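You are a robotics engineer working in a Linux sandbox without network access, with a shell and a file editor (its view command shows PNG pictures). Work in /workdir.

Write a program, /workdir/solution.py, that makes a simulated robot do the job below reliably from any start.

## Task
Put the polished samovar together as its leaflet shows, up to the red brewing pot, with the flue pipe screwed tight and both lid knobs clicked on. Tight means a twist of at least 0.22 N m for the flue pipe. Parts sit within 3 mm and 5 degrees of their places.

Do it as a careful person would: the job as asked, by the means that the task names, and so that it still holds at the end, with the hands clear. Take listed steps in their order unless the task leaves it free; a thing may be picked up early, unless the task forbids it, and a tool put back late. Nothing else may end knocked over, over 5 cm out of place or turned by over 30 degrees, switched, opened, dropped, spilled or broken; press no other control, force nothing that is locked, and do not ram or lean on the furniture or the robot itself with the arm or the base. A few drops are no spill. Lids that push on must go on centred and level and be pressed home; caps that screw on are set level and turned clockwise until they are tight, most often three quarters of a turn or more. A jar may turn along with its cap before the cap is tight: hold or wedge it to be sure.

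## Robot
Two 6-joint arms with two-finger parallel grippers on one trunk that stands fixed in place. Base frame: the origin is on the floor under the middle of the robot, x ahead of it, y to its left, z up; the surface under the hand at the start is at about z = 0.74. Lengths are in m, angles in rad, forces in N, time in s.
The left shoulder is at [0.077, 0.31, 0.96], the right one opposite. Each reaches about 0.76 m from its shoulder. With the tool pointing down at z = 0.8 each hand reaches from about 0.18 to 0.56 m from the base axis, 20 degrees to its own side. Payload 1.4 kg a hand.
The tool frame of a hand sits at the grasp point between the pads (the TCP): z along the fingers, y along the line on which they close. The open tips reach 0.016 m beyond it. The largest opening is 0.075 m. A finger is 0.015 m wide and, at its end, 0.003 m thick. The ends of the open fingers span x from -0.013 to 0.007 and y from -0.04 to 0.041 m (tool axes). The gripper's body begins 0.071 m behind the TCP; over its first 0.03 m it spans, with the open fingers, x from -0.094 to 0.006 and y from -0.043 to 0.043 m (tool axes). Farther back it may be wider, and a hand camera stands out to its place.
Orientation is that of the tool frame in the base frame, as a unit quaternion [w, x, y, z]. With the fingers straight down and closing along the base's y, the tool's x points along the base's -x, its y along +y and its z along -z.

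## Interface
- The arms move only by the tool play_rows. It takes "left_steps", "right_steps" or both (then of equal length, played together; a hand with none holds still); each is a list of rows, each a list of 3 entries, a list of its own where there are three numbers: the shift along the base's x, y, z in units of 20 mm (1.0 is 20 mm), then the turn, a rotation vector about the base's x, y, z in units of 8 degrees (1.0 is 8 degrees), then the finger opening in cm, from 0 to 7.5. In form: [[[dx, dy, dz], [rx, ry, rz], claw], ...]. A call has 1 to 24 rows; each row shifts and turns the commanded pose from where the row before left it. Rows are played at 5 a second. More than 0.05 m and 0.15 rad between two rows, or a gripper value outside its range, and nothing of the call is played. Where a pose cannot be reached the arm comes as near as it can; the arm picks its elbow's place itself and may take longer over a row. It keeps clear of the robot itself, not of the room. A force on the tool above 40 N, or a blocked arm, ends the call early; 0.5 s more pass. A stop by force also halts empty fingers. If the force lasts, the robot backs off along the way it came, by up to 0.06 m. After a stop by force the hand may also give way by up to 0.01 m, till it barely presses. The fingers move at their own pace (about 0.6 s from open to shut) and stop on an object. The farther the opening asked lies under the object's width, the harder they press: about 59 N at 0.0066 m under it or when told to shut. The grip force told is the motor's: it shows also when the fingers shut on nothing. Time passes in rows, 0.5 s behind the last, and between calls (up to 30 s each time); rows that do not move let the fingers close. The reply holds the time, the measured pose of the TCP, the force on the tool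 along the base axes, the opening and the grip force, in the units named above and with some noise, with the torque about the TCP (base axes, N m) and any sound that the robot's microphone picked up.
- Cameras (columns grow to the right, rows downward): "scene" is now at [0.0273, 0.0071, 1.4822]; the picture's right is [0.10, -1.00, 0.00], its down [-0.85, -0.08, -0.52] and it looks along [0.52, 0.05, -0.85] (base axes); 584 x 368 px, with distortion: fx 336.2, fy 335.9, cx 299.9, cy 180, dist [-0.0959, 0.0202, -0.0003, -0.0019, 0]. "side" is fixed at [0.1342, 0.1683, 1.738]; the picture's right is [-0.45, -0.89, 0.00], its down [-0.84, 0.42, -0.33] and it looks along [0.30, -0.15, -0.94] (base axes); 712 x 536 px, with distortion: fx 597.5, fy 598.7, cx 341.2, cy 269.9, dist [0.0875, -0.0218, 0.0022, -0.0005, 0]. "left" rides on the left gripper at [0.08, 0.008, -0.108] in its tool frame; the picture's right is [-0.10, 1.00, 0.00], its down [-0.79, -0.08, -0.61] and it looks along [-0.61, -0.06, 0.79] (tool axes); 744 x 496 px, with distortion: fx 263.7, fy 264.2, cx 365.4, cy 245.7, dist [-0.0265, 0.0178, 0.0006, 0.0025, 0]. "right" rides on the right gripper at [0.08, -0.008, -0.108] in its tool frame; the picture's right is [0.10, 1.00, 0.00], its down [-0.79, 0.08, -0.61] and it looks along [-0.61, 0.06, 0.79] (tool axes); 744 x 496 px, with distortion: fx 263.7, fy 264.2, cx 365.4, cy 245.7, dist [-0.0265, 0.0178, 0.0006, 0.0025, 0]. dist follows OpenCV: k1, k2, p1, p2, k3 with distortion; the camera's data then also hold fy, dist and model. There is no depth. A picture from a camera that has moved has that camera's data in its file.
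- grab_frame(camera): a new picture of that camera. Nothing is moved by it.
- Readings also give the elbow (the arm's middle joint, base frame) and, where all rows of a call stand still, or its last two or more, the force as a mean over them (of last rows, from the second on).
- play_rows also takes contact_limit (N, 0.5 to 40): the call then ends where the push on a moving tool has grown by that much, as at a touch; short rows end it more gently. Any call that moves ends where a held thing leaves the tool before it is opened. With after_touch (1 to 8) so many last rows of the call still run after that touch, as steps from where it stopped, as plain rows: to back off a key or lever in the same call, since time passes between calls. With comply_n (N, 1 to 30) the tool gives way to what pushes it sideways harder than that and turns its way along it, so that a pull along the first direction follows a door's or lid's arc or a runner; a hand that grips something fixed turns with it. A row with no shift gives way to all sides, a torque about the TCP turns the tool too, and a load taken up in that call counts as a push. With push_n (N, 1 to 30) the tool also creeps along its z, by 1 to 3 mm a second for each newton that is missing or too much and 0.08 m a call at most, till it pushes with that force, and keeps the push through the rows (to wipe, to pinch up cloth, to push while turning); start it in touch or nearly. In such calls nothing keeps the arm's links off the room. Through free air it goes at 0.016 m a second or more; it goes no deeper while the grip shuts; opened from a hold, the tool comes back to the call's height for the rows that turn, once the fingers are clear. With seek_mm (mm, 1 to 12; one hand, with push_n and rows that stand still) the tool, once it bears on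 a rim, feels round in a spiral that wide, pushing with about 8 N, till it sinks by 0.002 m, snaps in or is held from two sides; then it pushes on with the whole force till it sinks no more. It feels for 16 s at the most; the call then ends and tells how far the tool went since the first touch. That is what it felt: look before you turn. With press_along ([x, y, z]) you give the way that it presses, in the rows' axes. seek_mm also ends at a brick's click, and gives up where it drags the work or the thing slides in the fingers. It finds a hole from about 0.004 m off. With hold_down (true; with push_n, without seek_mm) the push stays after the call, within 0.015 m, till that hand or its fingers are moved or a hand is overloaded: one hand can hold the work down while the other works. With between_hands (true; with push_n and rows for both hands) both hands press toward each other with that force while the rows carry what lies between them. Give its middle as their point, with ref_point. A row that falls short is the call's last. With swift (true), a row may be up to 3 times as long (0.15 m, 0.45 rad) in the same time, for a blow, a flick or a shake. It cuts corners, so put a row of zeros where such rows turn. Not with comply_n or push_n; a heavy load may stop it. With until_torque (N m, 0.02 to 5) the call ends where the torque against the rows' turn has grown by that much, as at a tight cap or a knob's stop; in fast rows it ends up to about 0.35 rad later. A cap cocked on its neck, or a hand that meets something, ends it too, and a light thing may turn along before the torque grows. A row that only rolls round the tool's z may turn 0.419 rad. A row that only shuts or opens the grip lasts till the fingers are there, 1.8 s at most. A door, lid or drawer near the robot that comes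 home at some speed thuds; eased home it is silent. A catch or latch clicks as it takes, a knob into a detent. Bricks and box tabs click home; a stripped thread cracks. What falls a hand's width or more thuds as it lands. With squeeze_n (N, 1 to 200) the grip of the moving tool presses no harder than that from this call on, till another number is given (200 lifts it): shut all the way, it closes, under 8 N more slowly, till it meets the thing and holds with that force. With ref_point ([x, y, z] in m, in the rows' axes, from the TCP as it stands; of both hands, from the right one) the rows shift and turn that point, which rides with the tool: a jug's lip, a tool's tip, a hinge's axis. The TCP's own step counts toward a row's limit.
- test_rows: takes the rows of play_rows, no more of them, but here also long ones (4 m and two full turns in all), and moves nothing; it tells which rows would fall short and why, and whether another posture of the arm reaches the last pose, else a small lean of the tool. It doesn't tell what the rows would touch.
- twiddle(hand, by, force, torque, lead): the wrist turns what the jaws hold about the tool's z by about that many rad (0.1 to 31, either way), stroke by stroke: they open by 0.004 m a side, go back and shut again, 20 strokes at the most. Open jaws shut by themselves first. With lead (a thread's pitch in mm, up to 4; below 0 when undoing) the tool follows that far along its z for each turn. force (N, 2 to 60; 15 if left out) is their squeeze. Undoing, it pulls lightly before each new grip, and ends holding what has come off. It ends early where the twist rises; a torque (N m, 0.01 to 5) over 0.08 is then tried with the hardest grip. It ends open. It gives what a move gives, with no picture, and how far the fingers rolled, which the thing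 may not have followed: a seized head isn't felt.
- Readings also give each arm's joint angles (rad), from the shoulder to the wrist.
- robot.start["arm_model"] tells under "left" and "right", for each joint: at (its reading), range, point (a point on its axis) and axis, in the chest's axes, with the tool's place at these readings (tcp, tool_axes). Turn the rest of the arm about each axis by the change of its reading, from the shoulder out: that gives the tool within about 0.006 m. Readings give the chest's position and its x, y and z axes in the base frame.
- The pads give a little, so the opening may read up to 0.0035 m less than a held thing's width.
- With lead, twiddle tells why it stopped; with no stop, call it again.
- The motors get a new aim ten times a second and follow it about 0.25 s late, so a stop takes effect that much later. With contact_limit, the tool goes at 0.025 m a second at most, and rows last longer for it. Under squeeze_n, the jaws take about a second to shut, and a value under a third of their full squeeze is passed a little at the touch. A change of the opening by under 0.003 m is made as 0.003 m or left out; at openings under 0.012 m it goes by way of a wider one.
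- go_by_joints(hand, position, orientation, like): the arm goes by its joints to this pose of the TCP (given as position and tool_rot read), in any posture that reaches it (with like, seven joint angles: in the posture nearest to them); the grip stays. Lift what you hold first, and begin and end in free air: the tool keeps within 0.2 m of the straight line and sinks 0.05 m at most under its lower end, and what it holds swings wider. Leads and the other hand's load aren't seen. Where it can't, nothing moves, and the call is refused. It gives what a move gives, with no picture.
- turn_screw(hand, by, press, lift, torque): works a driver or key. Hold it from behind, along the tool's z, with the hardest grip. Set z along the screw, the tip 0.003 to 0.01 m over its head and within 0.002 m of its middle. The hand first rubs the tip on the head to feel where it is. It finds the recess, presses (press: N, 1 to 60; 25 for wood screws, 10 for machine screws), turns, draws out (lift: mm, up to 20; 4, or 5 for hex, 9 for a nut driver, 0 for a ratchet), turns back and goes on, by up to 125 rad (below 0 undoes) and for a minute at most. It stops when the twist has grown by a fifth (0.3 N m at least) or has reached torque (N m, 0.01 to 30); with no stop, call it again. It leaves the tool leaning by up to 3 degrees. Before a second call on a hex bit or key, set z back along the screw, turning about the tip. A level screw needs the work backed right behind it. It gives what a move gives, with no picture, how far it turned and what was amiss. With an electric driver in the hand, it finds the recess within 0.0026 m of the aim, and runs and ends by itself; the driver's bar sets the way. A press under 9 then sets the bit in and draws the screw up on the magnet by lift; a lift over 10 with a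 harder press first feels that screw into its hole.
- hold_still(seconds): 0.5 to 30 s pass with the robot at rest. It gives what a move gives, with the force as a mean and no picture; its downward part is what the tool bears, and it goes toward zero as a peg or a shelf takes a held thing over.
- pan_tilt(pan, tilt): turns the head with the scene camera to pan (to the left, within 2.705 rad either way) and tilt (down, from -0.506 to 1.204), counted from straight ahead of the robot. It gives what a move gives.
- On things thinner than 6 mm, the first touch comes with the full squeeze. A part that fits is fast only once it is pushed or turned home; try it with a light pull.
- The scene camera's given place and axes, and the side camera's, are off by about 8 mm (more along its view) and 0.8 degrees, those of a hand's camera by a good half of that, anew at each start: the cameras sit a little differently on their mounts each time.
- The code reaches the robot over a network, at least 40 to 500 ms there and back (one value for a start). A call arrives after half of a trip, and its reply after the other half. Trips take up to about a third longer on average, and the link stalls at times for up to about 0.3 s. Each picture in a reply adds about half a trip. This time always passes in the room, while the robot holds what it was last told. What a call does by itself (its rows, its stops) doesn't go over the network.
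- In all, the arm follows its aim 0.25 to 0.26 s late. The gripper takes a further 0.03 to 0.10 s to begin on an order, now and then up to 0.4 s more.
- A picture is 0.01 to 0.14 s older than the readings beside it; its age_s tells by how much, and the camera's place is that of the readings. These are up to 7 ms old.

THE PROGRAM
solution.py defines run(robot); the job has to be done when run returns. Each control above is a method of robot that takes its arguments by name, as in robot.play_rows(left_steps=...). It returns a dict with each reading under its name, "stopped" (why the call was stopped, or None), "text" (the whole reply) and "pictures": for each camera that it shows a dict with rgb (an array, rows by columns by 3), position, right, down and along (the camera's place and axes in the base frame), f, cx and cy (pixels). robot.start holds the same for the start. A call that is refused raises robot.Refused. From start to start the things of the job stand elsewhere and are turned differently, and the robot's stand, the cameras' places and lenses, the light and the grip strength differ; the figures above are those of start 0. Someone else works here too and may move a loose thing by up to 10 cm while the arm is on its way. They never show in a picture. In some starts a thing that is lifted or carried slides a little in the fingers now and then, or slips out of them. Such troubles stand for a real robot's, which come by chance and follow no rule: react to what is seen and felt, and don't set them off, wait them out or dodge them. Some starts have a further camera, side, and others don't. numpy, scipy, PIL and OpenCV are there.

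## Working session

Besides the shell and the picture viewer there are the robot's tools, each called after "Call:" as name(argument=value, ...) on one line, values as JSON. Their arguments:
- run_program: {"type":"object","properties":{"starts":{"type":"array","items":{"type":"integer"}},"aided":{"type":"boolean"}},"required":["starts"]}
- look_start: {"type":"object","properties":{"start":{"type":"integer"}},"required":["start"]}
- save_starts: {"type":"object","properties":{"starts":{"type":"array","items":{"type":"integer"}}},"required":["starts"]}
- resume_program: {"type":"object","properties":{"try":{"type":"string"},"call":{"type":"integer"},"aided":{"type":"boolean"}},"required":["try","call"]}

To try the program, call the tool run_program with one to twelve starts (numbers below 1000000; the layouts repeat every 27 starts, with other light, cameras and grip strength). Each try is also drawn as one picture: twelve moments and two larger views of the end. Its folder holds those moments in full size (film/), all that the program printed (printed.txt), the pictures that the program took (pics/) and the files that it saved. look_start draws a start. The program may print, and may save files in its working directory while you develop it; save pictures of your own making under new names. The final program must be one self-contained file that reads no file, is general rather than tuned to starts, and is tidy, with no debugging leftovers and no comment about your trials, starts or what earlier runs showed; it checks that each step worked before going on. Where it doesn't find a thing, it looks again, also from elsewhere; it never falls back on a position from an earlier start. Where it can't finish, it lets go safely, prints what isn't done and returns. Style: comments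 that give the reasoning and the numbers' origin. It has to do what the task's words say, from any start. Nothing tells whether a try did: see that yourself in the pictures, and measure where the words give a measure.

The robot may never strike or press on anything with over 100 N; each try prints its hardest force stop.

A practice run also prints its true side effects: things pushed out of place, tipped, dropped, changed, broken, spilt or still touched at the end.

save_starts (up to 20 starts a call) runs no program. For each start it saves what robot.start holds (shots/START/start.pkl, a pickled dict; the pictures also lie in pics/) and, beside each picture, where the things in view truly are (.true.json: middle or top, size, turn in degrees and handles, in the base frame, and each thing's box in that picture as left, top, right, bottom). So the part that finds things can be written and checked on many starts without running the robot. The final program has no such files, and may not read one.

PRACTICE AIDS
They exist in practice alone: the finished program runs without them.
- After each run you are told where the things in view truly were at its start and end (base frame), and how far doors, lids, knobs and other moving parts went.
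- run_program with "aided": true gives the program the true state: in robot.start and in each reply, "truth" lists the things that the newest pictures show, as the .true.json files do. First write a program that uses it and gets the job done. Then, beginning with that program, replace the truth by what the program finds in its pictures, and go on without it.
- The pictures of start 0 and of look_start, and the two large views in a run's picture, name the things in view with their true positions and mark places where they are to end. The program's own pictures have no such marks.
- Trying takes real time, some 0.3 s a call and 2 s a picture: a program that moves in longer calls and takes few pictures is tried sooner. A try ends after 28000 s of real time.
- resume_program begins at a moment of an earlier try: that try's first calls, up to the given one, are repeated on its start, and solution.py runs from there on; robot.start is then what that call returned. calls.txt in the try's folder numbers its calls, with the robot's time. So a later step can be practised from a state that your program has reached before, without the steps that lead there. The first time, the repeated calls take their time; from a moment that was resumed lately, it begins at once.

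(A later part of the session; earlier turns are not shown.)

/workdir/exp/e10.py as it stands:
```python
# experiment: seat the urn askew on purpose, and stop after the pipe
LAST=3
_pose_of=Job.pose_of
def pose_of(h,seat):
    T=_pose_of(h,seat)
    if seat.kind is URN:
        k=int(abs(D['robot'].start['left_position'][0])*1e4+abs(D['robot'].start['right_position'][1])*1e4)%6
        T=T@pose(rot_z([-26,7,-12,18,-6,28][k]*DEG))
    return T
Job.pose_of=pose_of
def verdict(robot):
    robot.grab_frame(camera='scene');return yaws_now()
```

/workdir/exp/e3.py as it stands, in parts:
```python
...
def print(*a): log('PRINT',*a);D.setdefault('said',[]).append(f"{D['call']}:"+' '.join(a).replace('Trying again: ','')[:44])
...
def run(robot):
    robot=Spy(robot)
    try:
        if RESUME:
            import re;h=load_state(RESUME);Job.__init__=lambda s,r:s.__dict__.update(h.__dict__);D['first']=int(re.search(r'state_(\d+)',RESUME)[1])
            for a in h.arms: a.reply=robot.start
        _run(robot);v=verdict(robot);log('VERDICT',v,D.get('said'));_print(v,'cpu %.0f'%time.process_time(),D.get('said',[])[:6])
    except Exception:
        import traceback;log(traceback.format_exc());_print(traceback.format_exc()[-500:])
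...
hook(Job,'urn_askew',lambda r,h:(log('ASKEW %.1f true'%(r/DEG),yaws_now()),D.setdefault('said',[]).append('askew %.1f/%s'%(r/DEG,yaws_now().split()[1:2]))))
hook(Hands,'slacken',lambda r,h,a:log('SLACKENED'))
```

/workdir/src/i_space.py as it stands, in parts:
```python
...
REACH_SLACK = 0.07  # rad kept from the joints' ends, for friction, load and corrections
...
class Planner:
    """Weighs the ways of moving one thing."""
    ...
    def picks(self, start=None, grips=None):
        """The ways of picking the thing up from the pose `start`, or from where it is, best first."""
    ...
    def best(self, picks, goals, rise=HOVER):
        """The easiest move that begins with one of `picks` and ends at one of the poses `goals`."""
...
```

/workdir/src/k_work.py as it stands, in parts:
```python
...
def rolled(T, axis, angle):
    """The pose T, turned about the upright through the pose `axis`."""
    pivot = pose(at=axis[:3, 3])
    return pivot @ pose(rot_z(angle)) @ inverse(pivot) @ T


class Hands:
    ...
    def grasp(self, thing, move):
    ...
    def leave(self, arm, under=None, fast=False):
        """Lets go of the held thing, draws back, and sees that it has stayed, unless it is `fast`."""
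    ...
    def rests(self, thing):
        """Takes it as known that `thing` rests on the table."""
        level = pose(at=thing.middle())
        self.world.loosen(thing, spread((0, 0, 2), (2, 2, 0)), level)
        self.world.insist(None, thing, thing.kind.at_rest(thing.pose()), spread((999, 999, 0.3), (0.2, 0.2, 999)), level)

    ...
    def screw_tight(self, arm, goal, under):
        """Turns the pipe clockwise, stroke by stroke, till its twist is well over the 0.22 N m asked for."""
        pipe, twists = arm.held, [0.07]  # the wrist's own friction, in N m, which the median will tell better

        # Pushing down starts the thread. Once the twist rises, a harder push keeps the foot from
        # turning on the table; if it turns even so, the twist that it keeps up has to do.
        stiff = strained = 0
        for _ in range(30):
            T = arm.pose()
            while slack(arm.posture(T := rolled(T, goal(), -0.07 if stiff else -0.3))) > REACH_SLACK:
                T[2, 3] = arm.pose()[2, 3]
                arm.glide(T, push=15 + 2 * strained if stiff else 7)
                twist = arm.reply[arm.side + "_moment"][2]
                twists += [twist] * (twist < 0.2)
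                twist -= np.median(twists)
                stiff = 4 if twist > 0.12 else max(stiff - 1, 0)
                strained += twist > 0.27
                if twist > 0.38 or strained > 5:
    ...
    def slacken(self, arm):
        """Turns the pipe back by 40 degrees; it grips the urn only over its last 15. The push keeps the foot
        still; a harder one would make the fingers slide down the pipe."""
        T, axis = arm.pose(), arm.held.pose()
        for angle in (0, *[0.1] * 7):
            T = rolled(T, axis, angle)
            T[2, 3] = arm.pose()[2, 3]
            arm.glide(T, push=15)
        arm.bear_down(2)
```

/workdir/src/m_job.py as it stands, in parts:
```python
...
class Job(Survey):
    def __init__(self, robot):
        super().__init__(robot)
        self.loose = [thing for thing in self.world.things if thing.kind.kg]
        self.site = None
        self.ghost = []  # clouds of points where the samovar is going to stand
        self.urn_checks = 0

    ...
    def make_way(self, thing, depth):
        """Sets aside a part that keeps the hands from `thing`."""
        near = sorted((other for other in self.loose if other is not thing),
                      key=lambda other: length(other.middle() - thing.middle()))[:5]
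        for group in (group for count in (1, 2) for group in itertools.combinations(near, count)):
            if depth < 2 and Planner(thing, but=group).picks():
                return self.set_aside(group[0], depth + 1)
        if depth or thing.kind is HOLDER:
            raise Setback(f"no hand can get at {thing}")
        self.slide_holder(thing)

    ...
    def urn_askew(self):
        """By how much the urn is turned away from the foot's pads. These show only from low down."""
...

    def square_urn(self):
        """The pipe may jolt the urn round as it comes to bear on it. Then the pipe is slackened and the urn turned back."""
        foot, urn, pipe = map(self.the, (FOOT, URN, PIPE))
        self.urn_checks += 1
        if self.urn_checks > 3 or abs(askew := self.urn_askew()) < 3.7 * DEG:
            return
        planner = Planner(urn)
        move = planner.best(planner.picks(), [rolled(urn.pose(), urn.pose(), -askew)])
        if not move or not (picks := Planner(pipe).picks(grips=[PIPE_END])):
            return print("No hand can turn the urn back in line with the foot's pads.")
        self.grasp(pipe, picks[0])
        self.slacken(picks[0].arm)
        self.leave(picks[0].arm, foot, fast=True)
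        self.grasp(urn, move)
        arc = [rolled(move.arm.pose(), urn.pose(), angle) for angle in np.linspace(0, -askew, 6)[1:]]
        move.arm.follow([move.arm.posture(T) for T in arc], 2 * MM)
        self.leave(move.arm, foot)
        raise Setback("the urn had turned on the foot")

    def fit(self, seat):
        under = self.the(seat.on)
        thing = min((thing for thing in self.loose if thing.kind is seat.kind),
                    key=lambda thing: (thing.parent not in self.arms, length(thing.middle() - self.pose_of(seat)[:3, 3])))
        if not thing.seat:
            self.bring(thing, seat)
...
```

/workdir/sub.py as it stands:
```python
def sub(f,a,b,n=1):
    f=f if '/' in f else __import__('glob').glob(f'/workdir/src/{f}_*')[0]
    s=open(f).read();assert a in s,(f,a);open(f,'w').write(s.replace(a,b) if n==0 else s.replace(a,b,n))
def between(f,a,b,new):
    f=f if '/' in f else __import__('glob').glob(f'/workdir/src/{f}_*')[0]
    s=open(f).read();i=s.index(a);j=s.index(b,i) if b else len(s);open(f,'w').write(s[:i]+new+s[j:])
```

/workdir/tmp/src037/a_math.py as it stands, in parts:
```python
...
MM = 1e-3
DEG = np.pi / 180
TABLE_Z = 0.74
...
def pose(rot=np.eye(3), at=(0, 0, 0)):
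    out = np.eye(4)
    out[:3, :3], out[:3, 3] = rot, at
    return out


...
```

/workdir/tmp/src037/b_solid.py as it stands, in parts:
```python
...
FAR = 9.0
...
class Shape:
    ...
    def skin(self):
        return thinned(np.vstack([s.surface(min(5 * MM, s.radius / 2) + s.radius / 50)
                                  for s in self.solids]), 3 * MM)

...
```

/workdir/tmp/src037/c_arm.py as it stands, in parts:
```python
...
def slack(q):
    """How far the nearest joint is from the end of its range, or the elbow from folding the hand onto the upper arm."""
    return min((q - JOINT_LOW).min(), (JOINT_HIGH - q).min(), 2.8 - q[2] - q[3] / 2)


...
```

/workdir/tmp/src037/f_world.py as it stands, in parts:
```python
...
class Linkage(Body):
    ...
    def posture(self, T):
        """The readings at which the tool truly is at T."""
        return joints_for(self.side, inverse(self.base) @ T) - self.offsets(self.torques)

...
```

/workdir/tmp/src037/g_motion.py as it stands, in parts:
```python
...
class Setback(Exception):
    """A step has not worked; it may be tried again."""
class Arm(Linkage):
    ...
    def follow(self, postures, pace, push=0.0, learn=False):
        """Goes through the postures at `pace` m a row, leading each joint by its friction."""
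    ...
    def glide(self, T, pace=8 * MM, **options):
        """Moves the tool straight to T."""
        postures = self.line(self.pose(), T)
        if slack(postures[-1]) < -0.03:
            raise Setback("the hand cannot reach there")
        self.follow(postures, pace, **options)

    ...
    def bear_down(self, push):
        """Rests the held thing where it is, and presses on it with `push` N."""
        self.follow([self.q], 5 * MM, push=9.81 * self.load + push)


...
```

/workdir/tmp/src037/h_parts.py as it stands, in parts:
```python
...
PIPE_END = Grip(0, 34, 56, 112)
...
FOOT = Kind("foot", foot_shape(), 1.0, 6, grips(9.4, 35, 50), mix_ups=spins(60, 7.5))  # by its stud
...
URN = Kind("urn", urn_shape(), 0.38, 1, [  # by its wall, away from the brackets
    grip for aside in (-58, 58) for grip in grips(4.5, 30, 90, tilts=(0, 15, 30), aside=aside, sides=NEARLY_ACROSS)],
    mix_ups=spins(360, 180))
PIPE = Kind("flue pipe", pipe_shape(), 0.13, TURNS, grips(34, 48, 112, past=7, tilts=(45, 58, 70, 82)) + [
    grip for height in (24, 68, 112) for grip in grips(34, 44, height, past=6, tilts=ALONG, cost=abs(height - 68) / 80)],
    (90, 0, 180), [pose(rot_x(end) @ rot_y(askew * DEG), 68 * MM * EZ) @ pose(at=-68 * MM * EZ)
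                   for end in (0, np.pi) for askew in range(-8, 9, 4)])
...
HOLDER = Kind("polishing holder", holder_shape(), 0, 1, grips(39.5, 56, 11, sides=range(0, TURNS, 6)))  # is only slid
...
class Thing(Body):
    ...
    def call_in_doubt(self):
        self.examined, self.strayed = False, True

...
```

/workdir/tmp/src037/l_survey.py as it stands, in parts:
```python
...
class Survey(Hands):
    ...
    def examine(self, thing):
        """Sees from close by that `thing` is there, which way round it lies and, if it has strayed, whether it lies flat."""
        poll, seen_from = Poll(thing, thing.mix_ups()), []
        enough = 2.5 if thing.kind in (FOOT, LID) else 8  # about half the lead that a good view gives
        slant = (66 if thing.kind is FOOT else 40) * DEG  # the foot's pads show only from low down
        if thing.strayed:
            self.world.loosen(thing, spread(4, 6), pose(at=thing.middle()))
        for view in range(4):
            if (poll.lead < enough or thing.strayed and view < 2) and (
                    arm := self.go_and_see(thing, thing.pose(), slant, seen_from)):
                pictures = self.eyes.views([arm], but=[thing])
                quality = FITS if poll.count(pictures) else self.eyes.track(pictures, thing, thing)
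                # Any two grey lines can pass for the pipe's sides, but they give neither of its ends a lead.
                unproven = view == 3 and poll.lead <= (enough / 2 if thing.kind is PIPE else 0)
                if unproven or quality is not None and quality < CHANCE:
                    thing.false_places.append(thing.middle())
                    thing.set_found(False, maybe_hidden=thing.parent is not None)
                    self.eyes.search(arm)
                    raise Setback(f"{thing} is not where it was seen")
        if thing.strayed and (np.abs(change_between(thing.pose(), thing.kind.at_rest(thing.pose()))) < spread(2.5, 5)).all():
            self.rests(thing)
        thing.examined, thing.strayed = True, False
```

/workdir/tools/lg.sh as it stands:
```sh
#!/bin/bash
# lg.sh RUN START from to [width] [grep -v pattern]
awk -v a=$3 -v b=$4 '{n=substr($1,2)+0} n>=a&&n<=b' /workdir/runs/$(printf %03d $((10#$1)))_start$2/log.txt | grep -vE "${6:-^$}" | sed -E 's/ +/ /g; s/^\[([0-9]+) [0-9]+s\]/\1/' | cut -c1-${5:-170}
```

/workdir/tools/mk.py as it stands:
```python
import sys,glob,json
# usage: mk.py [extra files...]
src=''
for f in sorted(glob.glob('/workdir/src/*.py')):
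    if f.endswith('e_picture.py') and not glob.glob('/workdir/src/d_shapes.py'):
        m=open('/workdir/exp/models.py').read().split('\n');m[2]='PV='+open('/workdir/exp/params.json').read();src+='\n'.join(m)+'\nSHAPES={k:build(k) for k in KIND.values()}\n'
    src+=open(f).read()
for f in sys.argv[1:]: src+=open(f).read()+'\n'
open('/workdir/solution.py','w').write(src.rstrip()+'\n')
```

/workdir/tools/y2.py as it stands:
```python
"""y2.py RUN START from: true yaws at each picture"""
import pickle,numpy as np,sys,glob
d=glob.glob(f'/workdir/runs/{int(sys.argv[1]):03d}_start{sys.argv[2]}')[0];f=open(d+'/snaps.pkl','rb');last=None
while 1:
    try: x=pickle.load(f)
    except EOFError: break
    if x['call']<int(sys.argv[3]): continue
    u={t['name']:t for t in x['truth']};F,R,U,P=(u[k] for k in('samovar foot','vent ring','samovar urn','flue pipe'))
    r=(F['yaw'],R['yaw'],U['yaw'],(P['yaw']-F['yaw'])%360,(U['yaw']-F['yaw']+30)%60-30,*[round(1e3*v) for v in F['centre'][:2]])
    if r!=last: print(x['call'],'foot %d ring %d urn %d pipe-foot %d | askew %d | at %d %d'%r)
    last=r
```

```bash
cd /workdir && cat > tools/lc.sh <<'E'
#!/bin/bash
# compact log: lc.sh RUN START from to [grep -v]
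sh /workdir/tools/lg.sh $1 $2 $3 $4 200 "${5:-look|VIEW|way| L }" | awk '{printf "%s | ", $0} END{print ""}' | sed -E 's/glide ([lr]) err \[[^]]*\]/\1/g; s/ +\|/|/g; s/opening/op/g; s/width/w/g'
E
for s in 7 2 17; do echo == $s; grep -E "ASKEW|SLACK|PRINT|STOPPED" runs/051_start$s/log.txt | cut -c1-200; done
```

```text
== 7
[492 920s] ASKEW 28.4 true urn-foot 29 pipe -14
[514 957s] SLACKENED
[535 992s] PRINT Trying again: the urn had turned on the foot
[569 1050s] ASKEW 7.1 true urn-foot 7 pipe -19
[589 1086s] SLACKENED
[613 1124s] PRINT Trying again: the urn had turned on the foot
[635 1158s] STOPPED stopped in row 2 (left hand): the force on the tool passed its limit at 40 N (the readings are from after the stop); the commanded pose is now the measured one
[636 1160s] PRINT Trying again: stopped in row 2 (left hand): the force on the tool passed its limit at 40 N (the readings are from after the stop); the commanded pose is now the measured one
[681 1255s] ASKEW 25.6 true urn-foot 25 pipe -14
[700 1285s] SLACKENED
[727 1333s] PRINT Trying again: the urn had turned on the foot
== 2
[16 42s] PRINT Trying again: the lid is not where it was seen
[406 682s] ASKEW -6.9 true urn-foot -7 pipe 46
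[424 712s] PRINT Trying again: the hand cannot reach there
[451 752s] ASKEW -8.1 true urn-foot -7 pipe 47
[474 790s] SLACKENED
[494 816s] PRINT Trying again: the urn had turned on the foot
[521 861s] ASKEW -7.1 true urn-foot -8 pipe 46
[544 899s] SLACKENED
[564 924s] PRINT Trying again: the urn had turned on the foot
== 17
[418 722s] ASKEW 17.6 true urn-foot 18 pipe 258
[438 755s] PRINT Trying again: the hand cannot reach there
[470 812s] ASKEW 18.7 true urn-foot 18 pipe 259
[490 842s] SLACKENED
[511 878s] PRINT Trying again: the urn had turned on the foot
[527 903s] STOPPED stopped in row 3 (left hand): the force on the tool passed its limit at 40 N (the readings are from after the stop); the commanded pose is now the measured one
[528 904s] PRINT Trying again: stopped in row 3 (left hand): the force on the tool passed its limit at 40 N (the readings are from after the stop); the commanded pose is now the measured one
[542 929s] PRINT Trying again: the flue pipe is not where it was seen
[602 1050s] ASKEW 16.1 true urn-foot 16 pipe 256
[621 1082s] PRINT Trying again: the hand cannot reach there
```

```bash
cd /workdir && export OMP_NUM_THREADS=1; echo ==7; sh tools/lc.sh 51 7 505 660; python tools/y2.py 51 7 490; 
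```

```text
==7
505 op 24.0 w 32.7 56.0| 506 l z 796.7 [2.6, -2.3, 12.5] 0.01| 507 l z 796.8 [5.9, -2.3, 12.4] -0.44| 508 l z 796.5 [2.6, -2.5, 11.8] -0.23| 509 l z 795.3 [0.9, -1.1, 12.0] -0.11| 510 l z 795.2 [2.4, 0.0, 12.1] -0.13| 511 l z 795.5 [1.7, -0.9, 11.6] -0.09| 512 l z 795.4 [1.4, -0.5, 13.7] -0.08| 513 l z 795.5 [2.2, -0.7, 13.1] -0.12| 514 bear 2 z 796.3 [-2.2, 0.9, -0.4]| 514 SLACKENED| 517 op 56.0 w 55.9 0.1| 518 l z 969.6 [1.2, 0.0, -1.2]| 529 op 0.0 w 4.2 57.1| 533 op 30.0 w 30.4 0.1| 534 l z 935.6 [-1.1, 0.3, -2.4]| 535 PRINT Trying again: the urn had turned on the foot| 537 op 30.0 w 30.4 0.1| 538 l z 996.3 [-2.6, 2.8, -2.3]| 551 op 24.0 w 33.1 55.4| 552 l z 797.6 [-0.8, 1.7, 3.6] 0.06| 553 l z 797.2 [-4.8, 2.6, 3.8] 0.1| 554 l z 797.1 [-2.0, 2.9, 3.2] 0.06| 555 l z 797.1 [-0.3, -0.5, 6.3] 0.08| 556 l z 797.3 [2.6, -2.3, 5.7] 0.08| 557 l z 797.2 [0.2, 1.6, 2.8] 0.16| 558 l z 797.3 [2.5, -2.5, 5.0] 0.67| 559 bear 2 z 797.4 [0.1, -0.4, 0.1]| 563 op 56.0 w 56.6 0.1| 564 l z 967.3 [-5.3, 3.6, -3.0]| 569 ASKEW 7.1 true urn-foot 7 pipe -19| 580 op 24.0 w 33.1 55.2| 581 l z 796.8 [0.9, -1.1, 13.2] 0.03| 582 l z 796.3 [0.7, 0.8, 10.8] -0.12| 583 l z 796.2 [3.3, -2.1, 12.0] -0.46| 584 l z 796.2 [3.2, -1.0, 12.2] -0.41| 585 l z 796.3 [2.1, -0.8, 11.8] -0.22| 586 l z 796.2 [1.6, -1.9, 12.4] -0.13| 587 l z 796.2 [5.2, -2.3, 12.1] -0.09| 588 l z 796.1 [2.4, -0.6, 13.6] -0.03| 589 bear 2 z 797.2 [-1.0, 1.7, -0.1]| 589 SLACKENED| 592 op 56.0 w 55.5 0.2| 593 l z 966.4 [-2.1, 2.2, -1.7]| 607 op 0.0 w 4.2 56.6| 611 op 30.0 w 30.0 0.0| 612 l z 939.6 [0.5, -1.4, -1.7]| 613 PRINT Trying again: the urn had turned on the foot| 615 op 30.0 w 30.0 0.1| 616 l z 1002.4 [-2.7, 2.5, -3.2]| 628 op 24.0 w 33.1 55.7| 629 l z 796.4 [-2.1, 1.0, 4.2] 0.04| 630 l z 796.1 [-2.8, 1.7, 1.8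] 0.06| 631 l z 796.1 [1.6, -1.7, 6.0] 0.04| 632 l z 796.4 [3.5, -4.1, 5.8] 0.05| 633 l z 796.4 [3.4, -3.0, 4.6] 0.02| 634 l z 796.4 [3.9, -4.7, 4.5] 0.18| 635 STOPPED stopped in row 2 (left hand): the force on the tool passed its limit at 40 N (the readings are from after the stop); the commanded pose is now the measured one| 635 TEXT stops so far: 1, the hardest at 40 N| 635 TEXT stopped in row 2 (left hand): the force on the tool passed its limit at 40 N (the readings are from after the stop); the commanded pose is now the measured one| 636 PRINT Trying again: stopped in row 2 (left hand): the force on the tool passed its limit at 40 N (the readings are from after the stop); the commanded pose is now the measured one| 642 op 56.0 w 55.9 0.0| 643 l z 981.4 [-3.8, 4.0, -1.7]| 650 TRUNK [-2.3 1.3 -1.4 0. 0. -0.2]| 
492 foot 83 ring -62 urn -8 pipe-foot 346 | askew 29 | at 331 68
519 foot 80 ring -60 urn -4 pipe-foot 83 | askew -24 | at 330 70
535 foot 80 ring -63 urn -33 pipe-foot 82 | askew 7 | at 330 71
560 foot 76 ring -67 urn -37 pipe-foot 341 | askew 7 | at 330 71
594 foot 76 ring -67 urn -37 pipe-foot 12 | askew 7 | at 330 71
613 foot 68 ring -75 urn -47 pipe-foot 10 | askew 5 | at 327 65
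644 foot 32 ring -104 urn -63 pipe-foot 56 | askew 25 | at 309 74
674 foot 32 ring -104 urn -63 pipe-foot 346 | askew 25 | at 309 74
705 foot 31 ring -104 urn -63 pipe-foot 36 | askew 26 | at 309 73
727 foot 28 ring -108 urn -84 pipe-foot 36 | askew 8 | at 306 74
750 foot 28 ring -108 urn -84 pipe-foot 346 | askew 8 | at 306 74
```

```bash
cd /workdir && export OMP_NUM_THREADS=1; echo ==17; sh tools/lc.sh 51 17 480 545 "VIEW|way" | cut -c1-5000; python tools/y2.py 51 17 415; echo ==2; python tools/y2.py 51 2 400
```

```text
==17
481 op 24.0 w 33.3 58.7| 482 l z 796.0 [0.2, -0.2, 11.7] -0.05| 483 l z 795.5 [2.5, -2.2, 11.7] -0.24| 484 l z 795.4 [4.5, -2.6, 12.6] -0.2| 485 l z 795.3 [4.8, -1.8, 12.6] -0.29| 486 l z 795.3 [2.4, -0.9, 12.3] -0.16| 487 l z 795.2 [0.6, 0.8, 12.3] -0.05| 488 l z 795.2 [1.0, 0.6, 12.9] -0.06| 489 l z 795.1 [1.2, -0.4, 12.6] -0.05| 490 bear 2 z 796.4 [0.1, 0.6, -0.5]| 490 SLACKENED| 493 op 56.0 w 55.6 0.1| 494 look l urn79 hold76| foot q83 d0.0,0.0 [341.9 30.9 739.6] t0.1 true [338. 28.] [740. 812.] t0 y-101.0| pipe q55 d2.2,0.2 [341.9 31.1 797.7] t0.1 true [338. 28.] [798. 934.] t0 y-176.0| 497 look l urn72 pipe69 foot80| 498 l z 921.2 [0.1, -1.1, 1.6] L| 499 look l pipe67 foot80| urn q70 d0.0,0.0 [341.5 31.9 787. ] t0.1 true [327. 2.] [787. 899.] t0 y-23.0| 500 l z 896.1 [-0.6, -0.2, 1.2] L| 501 l z 892.0 [0.7, -0.9, 0.1] L| 505 op 0.0 w 3.8 60.3| 509 op 30.0 w 29.7 0.2| 510 l z 933.6 [-0.1, 0.7, -0.4]| 511 look l pipe69 hold73| foot q76 d0.2,0.0 [341.1 29.6 739.7] t0.1 true [337. 26.] [740. 812.] t0 y-106.0| urn q72 d0.9,3.2 [339.4 29.8 787.1] t0.1 true [316. 5.] [787. 899.] t0 y-44.0| 511 PRINT Trying again: the urn had turned on the foot| 513 op 30.0 w 29.7 0.1| 514 l z 988.7 [-3.9, 3.3, -2.1]| 515 look s urn74 pipe61 hold77 foot83 pot72 crow70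 hand55 cap80 knob82| 517 look l urn79 pipe65 foot81| 518 l z 958.1 [3.0, -1.2, 0.2] L| 519 look l urn78 foot82| pipe q64 d0.1,0.0 [341.2 29.4 798. ] t0.1 true [337. 26.] [798. 934.] t0 y173.0| 520 l z 924.9 [0.3, -0.4, 0.3] L| 525 op 24.0 w 33.3 58.4| 526 l z 796.8 [-5.5, 5.4, 3.8] 0.15| 527 STOPPED stopped in row 3 (left hand): the force on the tool passed its limit at 40 N (the readings are from after the stop); the commanded pose is now the measured one| 527 TEXT stops so far: 1, the hardest at 40 N| 527 TEXT stopped in row 3 (left hand): the force on the tool passed its limit at 40 N (the readings are from after the stop); the commanded pose is now the measured one| 528 PRINT Trying again: stopped in row 3 (left hand): the force on the tool passed its limit at 40 N (the readings are from after the stop); the commanded pose is now the measured one| 534 op 56.0 w 56.0 0.0| 535 l z 977.8 [-0.4, 0.8, -1.0]| 536 look s urn31 hold74 foot26 pot72 lid76 key70 crow69 hand57 cap80 knob82| urn q71 d11.9,7.4 [336.2 17.8 787.1] t0.1 true [310. -3.] [787. 899.] t0 y-52.0| 538 look s urn31 hold77 foot29 pot72 lid77 key72 crow70 hand54 hand57 cap79 knob83 knob82| urn q74 d11.8,7.3 [336.4 17.9 787.1] t0.1 true [310. -3.] [787. 899.] t0 y-52.0| FIND pipe [ 904.7 -203.6 7| 538 TRUNK [-1.4 1.7 -1.4 -0. 0. 0.3]| 541 look r cap60| TURN pipe NOFIT lead 0.0 yaw -92 t90 true [334. 14.] [798. 934.] t0 y-153.0| pipe q14 d0.0,0.0 [ 906.8 -135.6 757. ] t90.0 true [334. 14.] [798. 934.] t0 y-153.0| 542 look r cap62| FIND pipe NO| 542 PRINT Trying again: the flue pipe is not where it was seen| 544 op 75.0 w 74.5 0.0| 545 r z 840.9 [4.9, 0.6, -1.9]| 
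415 foot -101 ring 52 urn -23 pipe-foot 258 | askew 18 | at 338 28
444 foot -101 ring 52 urn -23 pipe-foot 281 | askew 18 | at 338 28
459 foot -101 ring 52 urn -23 pipe-foot 259 | askew 18 | at 338 28
494 foot -101 ring 52 urn -23 pipe-foot 285 | askew 18 | at 338 28
511 foot -106 ring 42 urn -44 pipe-foot 279 | askew 2 | at 337 26
536 foot -128 ring 30 urn -52 pipe-foot 335 | askew 16 | at 334 14
592 foot -128 ring 30 urn -52 pipe-foot 256 | askew 16 | at 334 14
627 foot -128 ring 30 urn -52 pipe-foot 276 | askew 16 | at 334 14
643 foot -129 ring 30 urn -52 pipe-foot 259 | askew 17 | at 334 14
==2
402 foot -164 ring 98 urn -51 pipe-foot 46 | askew -7 | at 345 33
430 foot -163 ring 98 urn -50 pipe-foot 46 | askew -7 | at 345 33
443 foot -175 ring 87 urn -62 pipe-foot 47 | askew -7 | at 347 32
479 foot -167 ring 95 urn -54 pipe-foot 47 | askew -7 | at 346 28
494 foot -163 ring 99 urn -50 pipe-foot 47 | askew -7 | at 342 25
512 foot -174 ring 87 urn -62 pipe-foot 46 | askew -8 | at 339 26
549 foot -163 ring 98 urn -51 pipe-foot 46 | askew -8 | at 337 20
564 foot -160 ring 101 urn -48 pipe-foot 46 | askew -8 | at 334 18
582 foot -173 ring 89 urn -60 pipe-foot 47 | askew -7 | at 331 20
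```

```bash
cd /workdir && export OMP_NUM_THREADS=1; sh tools/lc.sh 51 2 385 403;  sh tools/lc.sh 51 2 415 440; sh tools/lc.sh 51 2 464 476;  sh tools/lc.sh 51 2 505 516; grep -n "JOINT_LOW *,\|JOINT_LOW =\|JOINT_HIGH =" -A1 src/c_arm.py; grep -n "PIPE_END" -B1 -A3 src/h_parts.py | head -40; for s in 22 11 25; do echo == $s; python tools/y2.py 51 $s 400; done
```

```text
387 op 56.0 w 55.4 0.1| 393 op 0.0 w 33.0 58.9| 394 l z 795.6 [-4.7, 0.2, 17.0] 0.63| 395 bear 2 z 797.4 [0.6, -0.9, 2.6]| 400 op 56.0 w 55.8 0.0| 401 l z 962.8 [0.5, 0.0, -1.5]| 
419 op 24.0 w 33.3 57.6| 420 l z 796.4 [4.2, -1.9, 14.3] -0.1| 421 l z 796.2 [5.6, -1.6, 13.5] -0.64| 422 l z 795.7 [1.1, 1.2, 11.4] -0.48| 423 l z 795.5 [1.5, 0.4, 12.5] -0.18| 424 l z 795.4 [5.5, 0.3, 15.5] -0.71| 424 PRINT Trying again: the hand cannot reach there| 428 op 56.0 w 55.4 0.1| 429 l z 983.8 [1.6, -0.5, 0.4]| 440 op 24.0 w 32.3 57.8| 
465 op 24.0 w 33.0 57.4| 466 l z 796.2 [0.9, 0.6, 12.2] -0.07| 467 l z 795.8 [-3.5, 5.7, 13.1] -0.8| 468 l z 795.4 [-4.1, 3.5, 12.7] -0.74| 469 l z 795.3 [-2.7, 2.7, 12.2] -0.81| 470 l z 794.6 [-1.2, 2.2, 10.4] -0.66| 471 l z 793.7 [-3.4, 1.6, 12.9] -0.38| 472 l z 793.2 [-1.5, -0.8, 13.9] -0.39| 473 l z 793.0 [-3.0, 1.2, 13.0] -0.86| 474 bear 2 z 794.8 [0.7, -0.3, 2.2]| 474 SLACKENED| 
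509 op 24.0 w 33.0 58.0| 510 l z 797.1 [-1.7, 0.4, 4.9] 0.64| 511 bear 2 z 797.9 [1.6, 0.5, 1.3]| 515 op 56.0 w 56.1 0.1| 516 l z 965.5 [-0.2, -0.7, -1.3]| 
12:JOINT_LOW = np.array([-1.75, -0.75, 0.50, -1.536, -1.536, -2.059])
13:JOINT_HIGH = np.array([1.75, 1.62, 2.75, 1.536, 1.536, 2.059])
14-DOWN = np.diag([-1.0, 1.0, -1.0])
39-UPENDED = (-160, -145, -133, 120, 135, 150, 180)
40:PIPE_END = Grip(0, 34, 56, 112)
41-KNOB_SIDES = grips(18, 30, 3.5) + grips(18, 30, 13, past=5, tilts=ALONG, cost=2)
42-KEY_BOW = [  # by its faces, or by its edges
43-    *(grip for askew in (0, -15, 15, -30, 30) for grip in grips(4.5, 34, 28, sides=ACROSS, askew=askew)),
== 22
414 foot 22 ring -139 urn -45 pipe-foot 313 | askew -7 | at 345 40
453 foot 22 ring -139 urn -45 pipe-foot 354 | askew -7 | at 345 40
468 foot 23 ring -135 urn -38 pipe-foot 354 | askew -1 | at 344 40
490 foot 23 ring -134 urn -36 pipe-foot 330 | askew 1 | at 343 41
497 foot 21 ring -136 urn -38 pipe-foot 306 | askew 1 | at 344 41
== 11
407 foot 18 ring -4 urn -48 pipe-foot 174 | askew -6 | at 349 27
430 foot 18 ring -4 urn -48 pipe-foot 311 | askew -6 | at 349 27
437 foot 16 ring -6 urn -50 pipe-foot 295 | askew -6 | at 350 28
472 foot 16 ring -6 urn -50 pipe-foot 319 | askew -6 | at 350 28
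489 foot 15 ring -7 urn -51 pipe-foot 297 | askew -6 | at 350 28
531 foot 15 ring -7 urn -51 pipe-foot 336 | askew -6 | at 350 28
550 foot 15 ring -6 urn -47 pipe-foot 336 | askew -2 | at 350 28
570 foot 14 ring -7 urn -48 pipe-foot 289 | askew -2 | at 351 28
== 25
407 foot -104 ring 131 urn -54 pipe-foot 132 | askew -10 | at 347 29
446 foot -104 ring 131 urn -54 pipe-foot 172 | askew -10 | at 347 29
461 foot -104 ring 132 urn -46 pipe-foot 172 | askew -2 | at 347 28
483 foot -104 ring 132 urn -46 pipe-foot 155 | askew -2 | at 347 28
492 foot -111 ring 126 urn -50 pipe-foot 127 | askew 1 | at 351 32
```

```bash
cd /workdir && export OMP_NUM_THREADS=1 && cp -r src tmp/src051 && python - <<'E'
from sub import *
sub('k','''        """Turns the pipe back by 40 degrees; it grips the urn only over its last 15. The push keeps the foot
        still; a harder one would make the fingers slide down the pipe."""
        T, axis = arm.pose(), arm.held.pose()
        for angle in (0, *[0.1] * 7):
            T = rolled(T, axis, angle)
            T[2, 3] = arm.pose()[2, 3]
            arm.glide(T, push=15)
        arm.bear_down(2)
''','''        """Turns the pipe back till it has run free for 35 degrees, and tells whether it has. The push that keeps
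        the foot still grows only while the twist lasts, for it makes the fingers slide down the pipe."""
        T, axis, strained, free = arm.pose(), arm.held.pose(), 0, 0
        arm.bear_down(15)
        while free < 6 and strained < 5 and slack(arm.posture(T := rolled(T, axis, 0.1))) > REACH_SLACK:
            T[2, 3] = arm.pose()[2, 3]
            arm.glide(T, push=15 if free else 15 + 2 * strained)
            strained, free = (strained + 1, 0) if arm.reply[arm.side + "_moment"][2] < -0.33 else (strained, free + 1)
        arm.bear_down(2)
        return free > 3
''')
sub('k','''        # Pushing down starts the thread. Once the twist rises, a harder push keeps the foot from
        # turning on the table; if it turns even so, the twist that it keeps up has to do.
''','''        # Pushing down starts the thread. The twist rises by 0.03 N m a degree at its end, hence the short steps.
        # A harder push then keeps the foot from turning; if it turns even so, the twist that it keeps up has to do.
''')
sub('k','-0.07 if stiff else -0.3)','-0.07 if stiff else -0.15)')
sub('m','''    def square_urn(self):
        """The pipe may jolt the urn round as it comes to bear on it. Then the pipe is slackened and the urn turned back."""
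        foot, urn, pipe = map(self.the, (FOOT, URN, PIPE))
        self.urn_checks += 1
        if self.urn_checks > 3 or abs(askew := self.urn_askew()) < 3.7 * DEG:
            return
        planner = Planner(urn)
        move = planner.best(planner.picks(), [rolled(urn.pose(), urn.pose(), -askew)])
        if not move or not (picks := Planner(pipe).picks(grips=[PIPE_END])):
            return print("No hand can turn the urn back in line with the foot's pads.")
        self.grasp(pipe, picks[0])
        self.slacken(picks[0].arm)
        self.leave(picks[0].arm, foot, fast=True)
        self.grasp(urn, move)
        arc = [rolled(move.arm.pose(), urn.pose(), angle) for angle in np.linspace(0, -askew, 6)[1:]]
        move.arm.follow([move.arm.posture(T) for T in arc], 2 * MM)
        self.leave(move.arm, foot)
        raise Setback("the urn had turned on the foot")
''','''    def square_urn(self):
        """The pipe may jolt the urn round as it comes to bear on it. Then the pipe is slackened and the urn turned back."""
        def turning(thing, angle, grips=None):
            planner = Planner(thing)
            return planner.best(planner.picks(grips=grips), [rolled(thing.pose(), thing.pose(), angle)])

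        foot, urn, pipe = map(self.the, (FOOT, URN, PIPE))
        if abs(askew := self.urn_askew()) < 3.7 * DEG:
            return
        if self.slackenings == 3 or not turning(urn, -askew) or not (move := turning(pipe, 1.3, [PIPE_END])):
            return print(f"The urn stays turned by {askew / DEG:.0f} degrees from the foot's pads.")
        self.slackenings += 1
        self.grasp(pipe, move)
        before = FAR if self.slacken(move.arm) else 0
        self.leave(move.arm, foot, fast=True)
        # The foot may follow the urn part of the way, so this goes on for as long as it helps.
        while 2 * DEG < abs(askew) < 0.8 * before and (move := turning(urn, -askew)):
            self.grasp(urn, move)
            arc = [rolled(move.arm.pose(), urn.pose(), angle) for angle in np.linspace(0, -askew, 6)[1:]]
            move.arm.follow([move.arm.posture(T) for T in arc], 2 * MM)
            self.leave(move.arm, foot)
            before, askew = abs(askew), self.urn_askew()
        raise Setback("the urn had turned on the foot")
''')
sub('m','self.urn_checks = 0','self.slackenings = 0')
sub('m','''        if depth or thing.kind is HOLDER:
            raise''','''        thing.call_in_doubt()  # it may lie otherwise than it seems
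        if depth or thing.kind is HOLDER:
            raise''')
sub('l','''                    raise Setback(f"{thing} is not where it was seen")
''','''                    raise Setback(f"{thing} is not where it was seen")
                if thing.skin()[:, 2].min() < TABLE_Z - 3 * MM:  # one view is unsure of distance
                    self.rests(thing)
''')
E
grep -n "^FAR\|FAR =" src/*.py; grep -n "strayed" src/*.py | cut -c1-170; cat tools/fake.py | head -60
```

```text
src/b_solid.py:6:FAR = 9.0
src/h_parts.py:127:        self.strayed = False  # it has been lost, and may lie in any way
src/h_parts.py:137:        self.strayed |= not found
src/h_parts.py:155:        if self.kind in (KNOB, CROWN, CAP) and self.strayed and not self.parent:
src/h_parts.py:161:        self.examined, self.strayed = False, True
src/j_a_search.py:93:        lies = [T for rest in thing.kind.rests[:None if thing.strayed else 1] for T in thing.kind.ways_to_lie(rest)]
src/l_survey.py:63:        """Sees from close by that `thing` is there, which way round it lies and, if it has strayed, whether it lies flat."""
src/l_survey.py:67:        if thing.strayed:
src/l_survey.py:70:            if (poll.lead < enough or thing.strayed and view < 2) and (
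src/l_survey.py:83:        if thing.strayed and (np.abs(change_between(thing.pose(), thing.kind.at_rest(thing.pose()))) < spread(2.5, 5)).all():
src/l_survey.py:85:        thing.examined, thing.strayed = True, False
"""Kinematic dry run with perfect eyes: python tools/fake.py "starts" """
import sys,os,pickle;os.environ['OMP_NUM_THREADS']=os.environ['OPENBLAS_NUM_THREADS']='1';sys.path.insert(0,'/workdir/tools');import lay
os.makedirs('/workdir/tmp/fake',exist_ok=True);os.chdir('/workdir/tmp/fake')
exec(compile(open('/workdir/solution.py').read(),'/workdir/solution.py','exec'))
class Fake:
    class Refused(Exception): pass
    def __init__(s,n):
        s.start=pickle.load(open(f'/workdir/shots/{n}/start.pkl','rb'));s.truth=lay.full(n);s.r={k:v for k,v in s.start.items() if k!='pictures'};s.T={};s.t=0
        for h in SIDES:
            w,x,y,z=s.r[h+'_tool_rot'];s.T[h]=pose(Rotation.from_quat([x,y,z,w]).as_matrix(),s.r[h+'_position'])
    def pan_tilt(s,**k): return s.play_rows()
    hold_still=pan_tilt
    def grab_frame(s,camera): return dict(pictures={camera:s.start['pictures'][camera]})
    def play_rows(s,**k):
        for h in SIDES:
            for sh,ro,c in k.get(h+'_steps',[]):
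                assert length(sh)*.02<.05 and length(ro)*8*DEG<.15,(sh,ro)
                s.T[h]=pose(rot_of(np.array(ro)*8*DEG)@s.T[h][:3,:3],s.T[h][:3,3]+np.array(sh)*.02);s.r[h+'_grip_width']=max(c/100,D.get('w',0));s.t+=.2
            x,y,z,w=Rotation.from_matrix(s.T[h][:3,:3]).as_quat();s.r[h+'_tool_rot']=[w,x,y,z];s.r[h+'_position']=s.T[h][:3,3];s.r[h+'_moment']=[0,0,.6 if D['call']>D.get('sc',0)+25 else .07]
        s.t+=1;return dict(s.r,t=s.t,stopped=None,text='')
Arm.FRICTION=np.zeros(6);Arm.STIFFNESS=Arm.STIFFNESS*1e6;Arm.BACKLASH=0
World._fit=lambda *a:(.7,50)
def picture(s,arm=None):
    p=type('P',(),{})();p.camera=arm.camera if arm else s.head_camera;return p
World.in_plain_view=lambda *a:False
Eyes.picture=picture;Poll.count=lambda s,*a,**k:setattr(s,'lead',9) or True
class Search:
    def __init__(s,w,p): s.w=w;s.picture=p
    def clutter(s): return []
    def table_edges(s): return [(o,max(t.middle()[:2]@o for t in s.w.things)+e) for o,e in zip(np.array([[1,0],[0,1],[-1,0],[0,-1]]),(.1,.15,.02,.04))]
    def find(s,t):
        w=s.w;truth=D['robot'].r.truth;name={v:k for k,v in KIND.items()}.get(nm(t));hs=[u for u in truth if u['name']=='samovar handle']
        c=[u for u in truth if u['name']==name and not any(o.found and o.kind is t.kind and length(o.middle()-u['centre'])<.01 for o in w.things)]
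        if t.kind is HOLDER and not c: c=[dict(min(hs,key=lambda u:np.dot(u['centre'],rot_z(u['yaw']*DEG)[:,0])),name='polishing holder',tilt=0,foot_top_z=[.74])]
        if t.kind is LEAFLET:
            lf=[u for u in truth if u['name']=='samovar leaflet'];c,yaw=(lf[0]['centre'],lf[0]['yaw']) if lf else ([max(u['centre'][0] for u in truth if u['name'] in KIND and u['centre'][1]>-.1)+.16,.13],-90)
            T=pose(rot_z((yaw+90)*DEG),[*c[:2],.74])@pose(at=[-.096,0,0])
        else: T=D.pop('fallen') if t.strayed else true_pose(c[0])
        w.reset(t,None,T,spread(1,1));t.set_found(True)
hook(Hands,'grasp',before=lambda s,t,m:D.update(w=m.grip.width));hook(Hands,'screw_tight',before=lambda *a:D.update(sc=D['call']))
def dry(n):
    D.update(moves=[],said=[],call=0);t0=time.process_time()
    try: _run(Spy(Fake(n)))
    except Exception:
        import traceback;_print(traceback.format_exc()[-700:])
    _print(n,'cpu %.0f sim %.0f'%(time.process_time()-t0,D['t']),' '.join(D['moves']),sorted({s.split(':',1)[1] for s in D['said']}),flush=True)
if __name__=='__main__':
    for n in eval(sys.argv[1]): dry(n)
```

```bash
cd /workdir && export OMP_NUM_THREADS=1 && sed -i "s/hook(Hands,'slacken',lambda r,h,a:log('SLACKENED'))/hook(Hands,'slacken',lambda r,h,a:log('SLACKENED',r))/; s/D.get('said',\[\])\[:6\]/D.get('said',[])[:12]/" exp/e3.py && python tools/mk.py exp/dev.py exp/e3.py && timeout 500 python tools/fake.py "[2]" 2>&1 | tail -5 | cut -c1-600; python tools/mk.py exp/dev.py exp/e3.py exp/e10.py
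```

```text
                                ~~~^^^
  File "/workdir/tools/fake.py", line 46, in dry
    _print(n,'cpu %.0f sim %.0f'%(time.process_time()-t0,D['t']),' '.join(D['moves']),sorted({s.split(':',1)[1] for s in D['said']}),flush=True)
                                                                                              ~~~~~~~~~~~~~~^^^
IndexError: list index out of range
```

```bash
cd /workdir && export OMP_NUM_THREADS=1 && sed -i "s/s.split(':',1)\[1\]/s.split(':',1)[-1]/" tools/fake.py && python tools/mk.py exp/dev.py exp/e3.py && timeout 500 python tools/fake.py "[2]" 2>&1 | tail -5 | cut -c1-600; python tools/mk.py exp/dev.py exp/e3.py exp/e10.py
```

```text
2 cpu 19 sim 853 crown:l0 foot:l0 ring:l1 urn:l0 pipe:l3 pipe:l2 pipe:l1 handle:r4 handle:r4 key:l3 key:l1 lid:r1 knob:l1 knob:l2 crown:l0 pot:l0 cap:r1 ['askew -0.0/[]']
```

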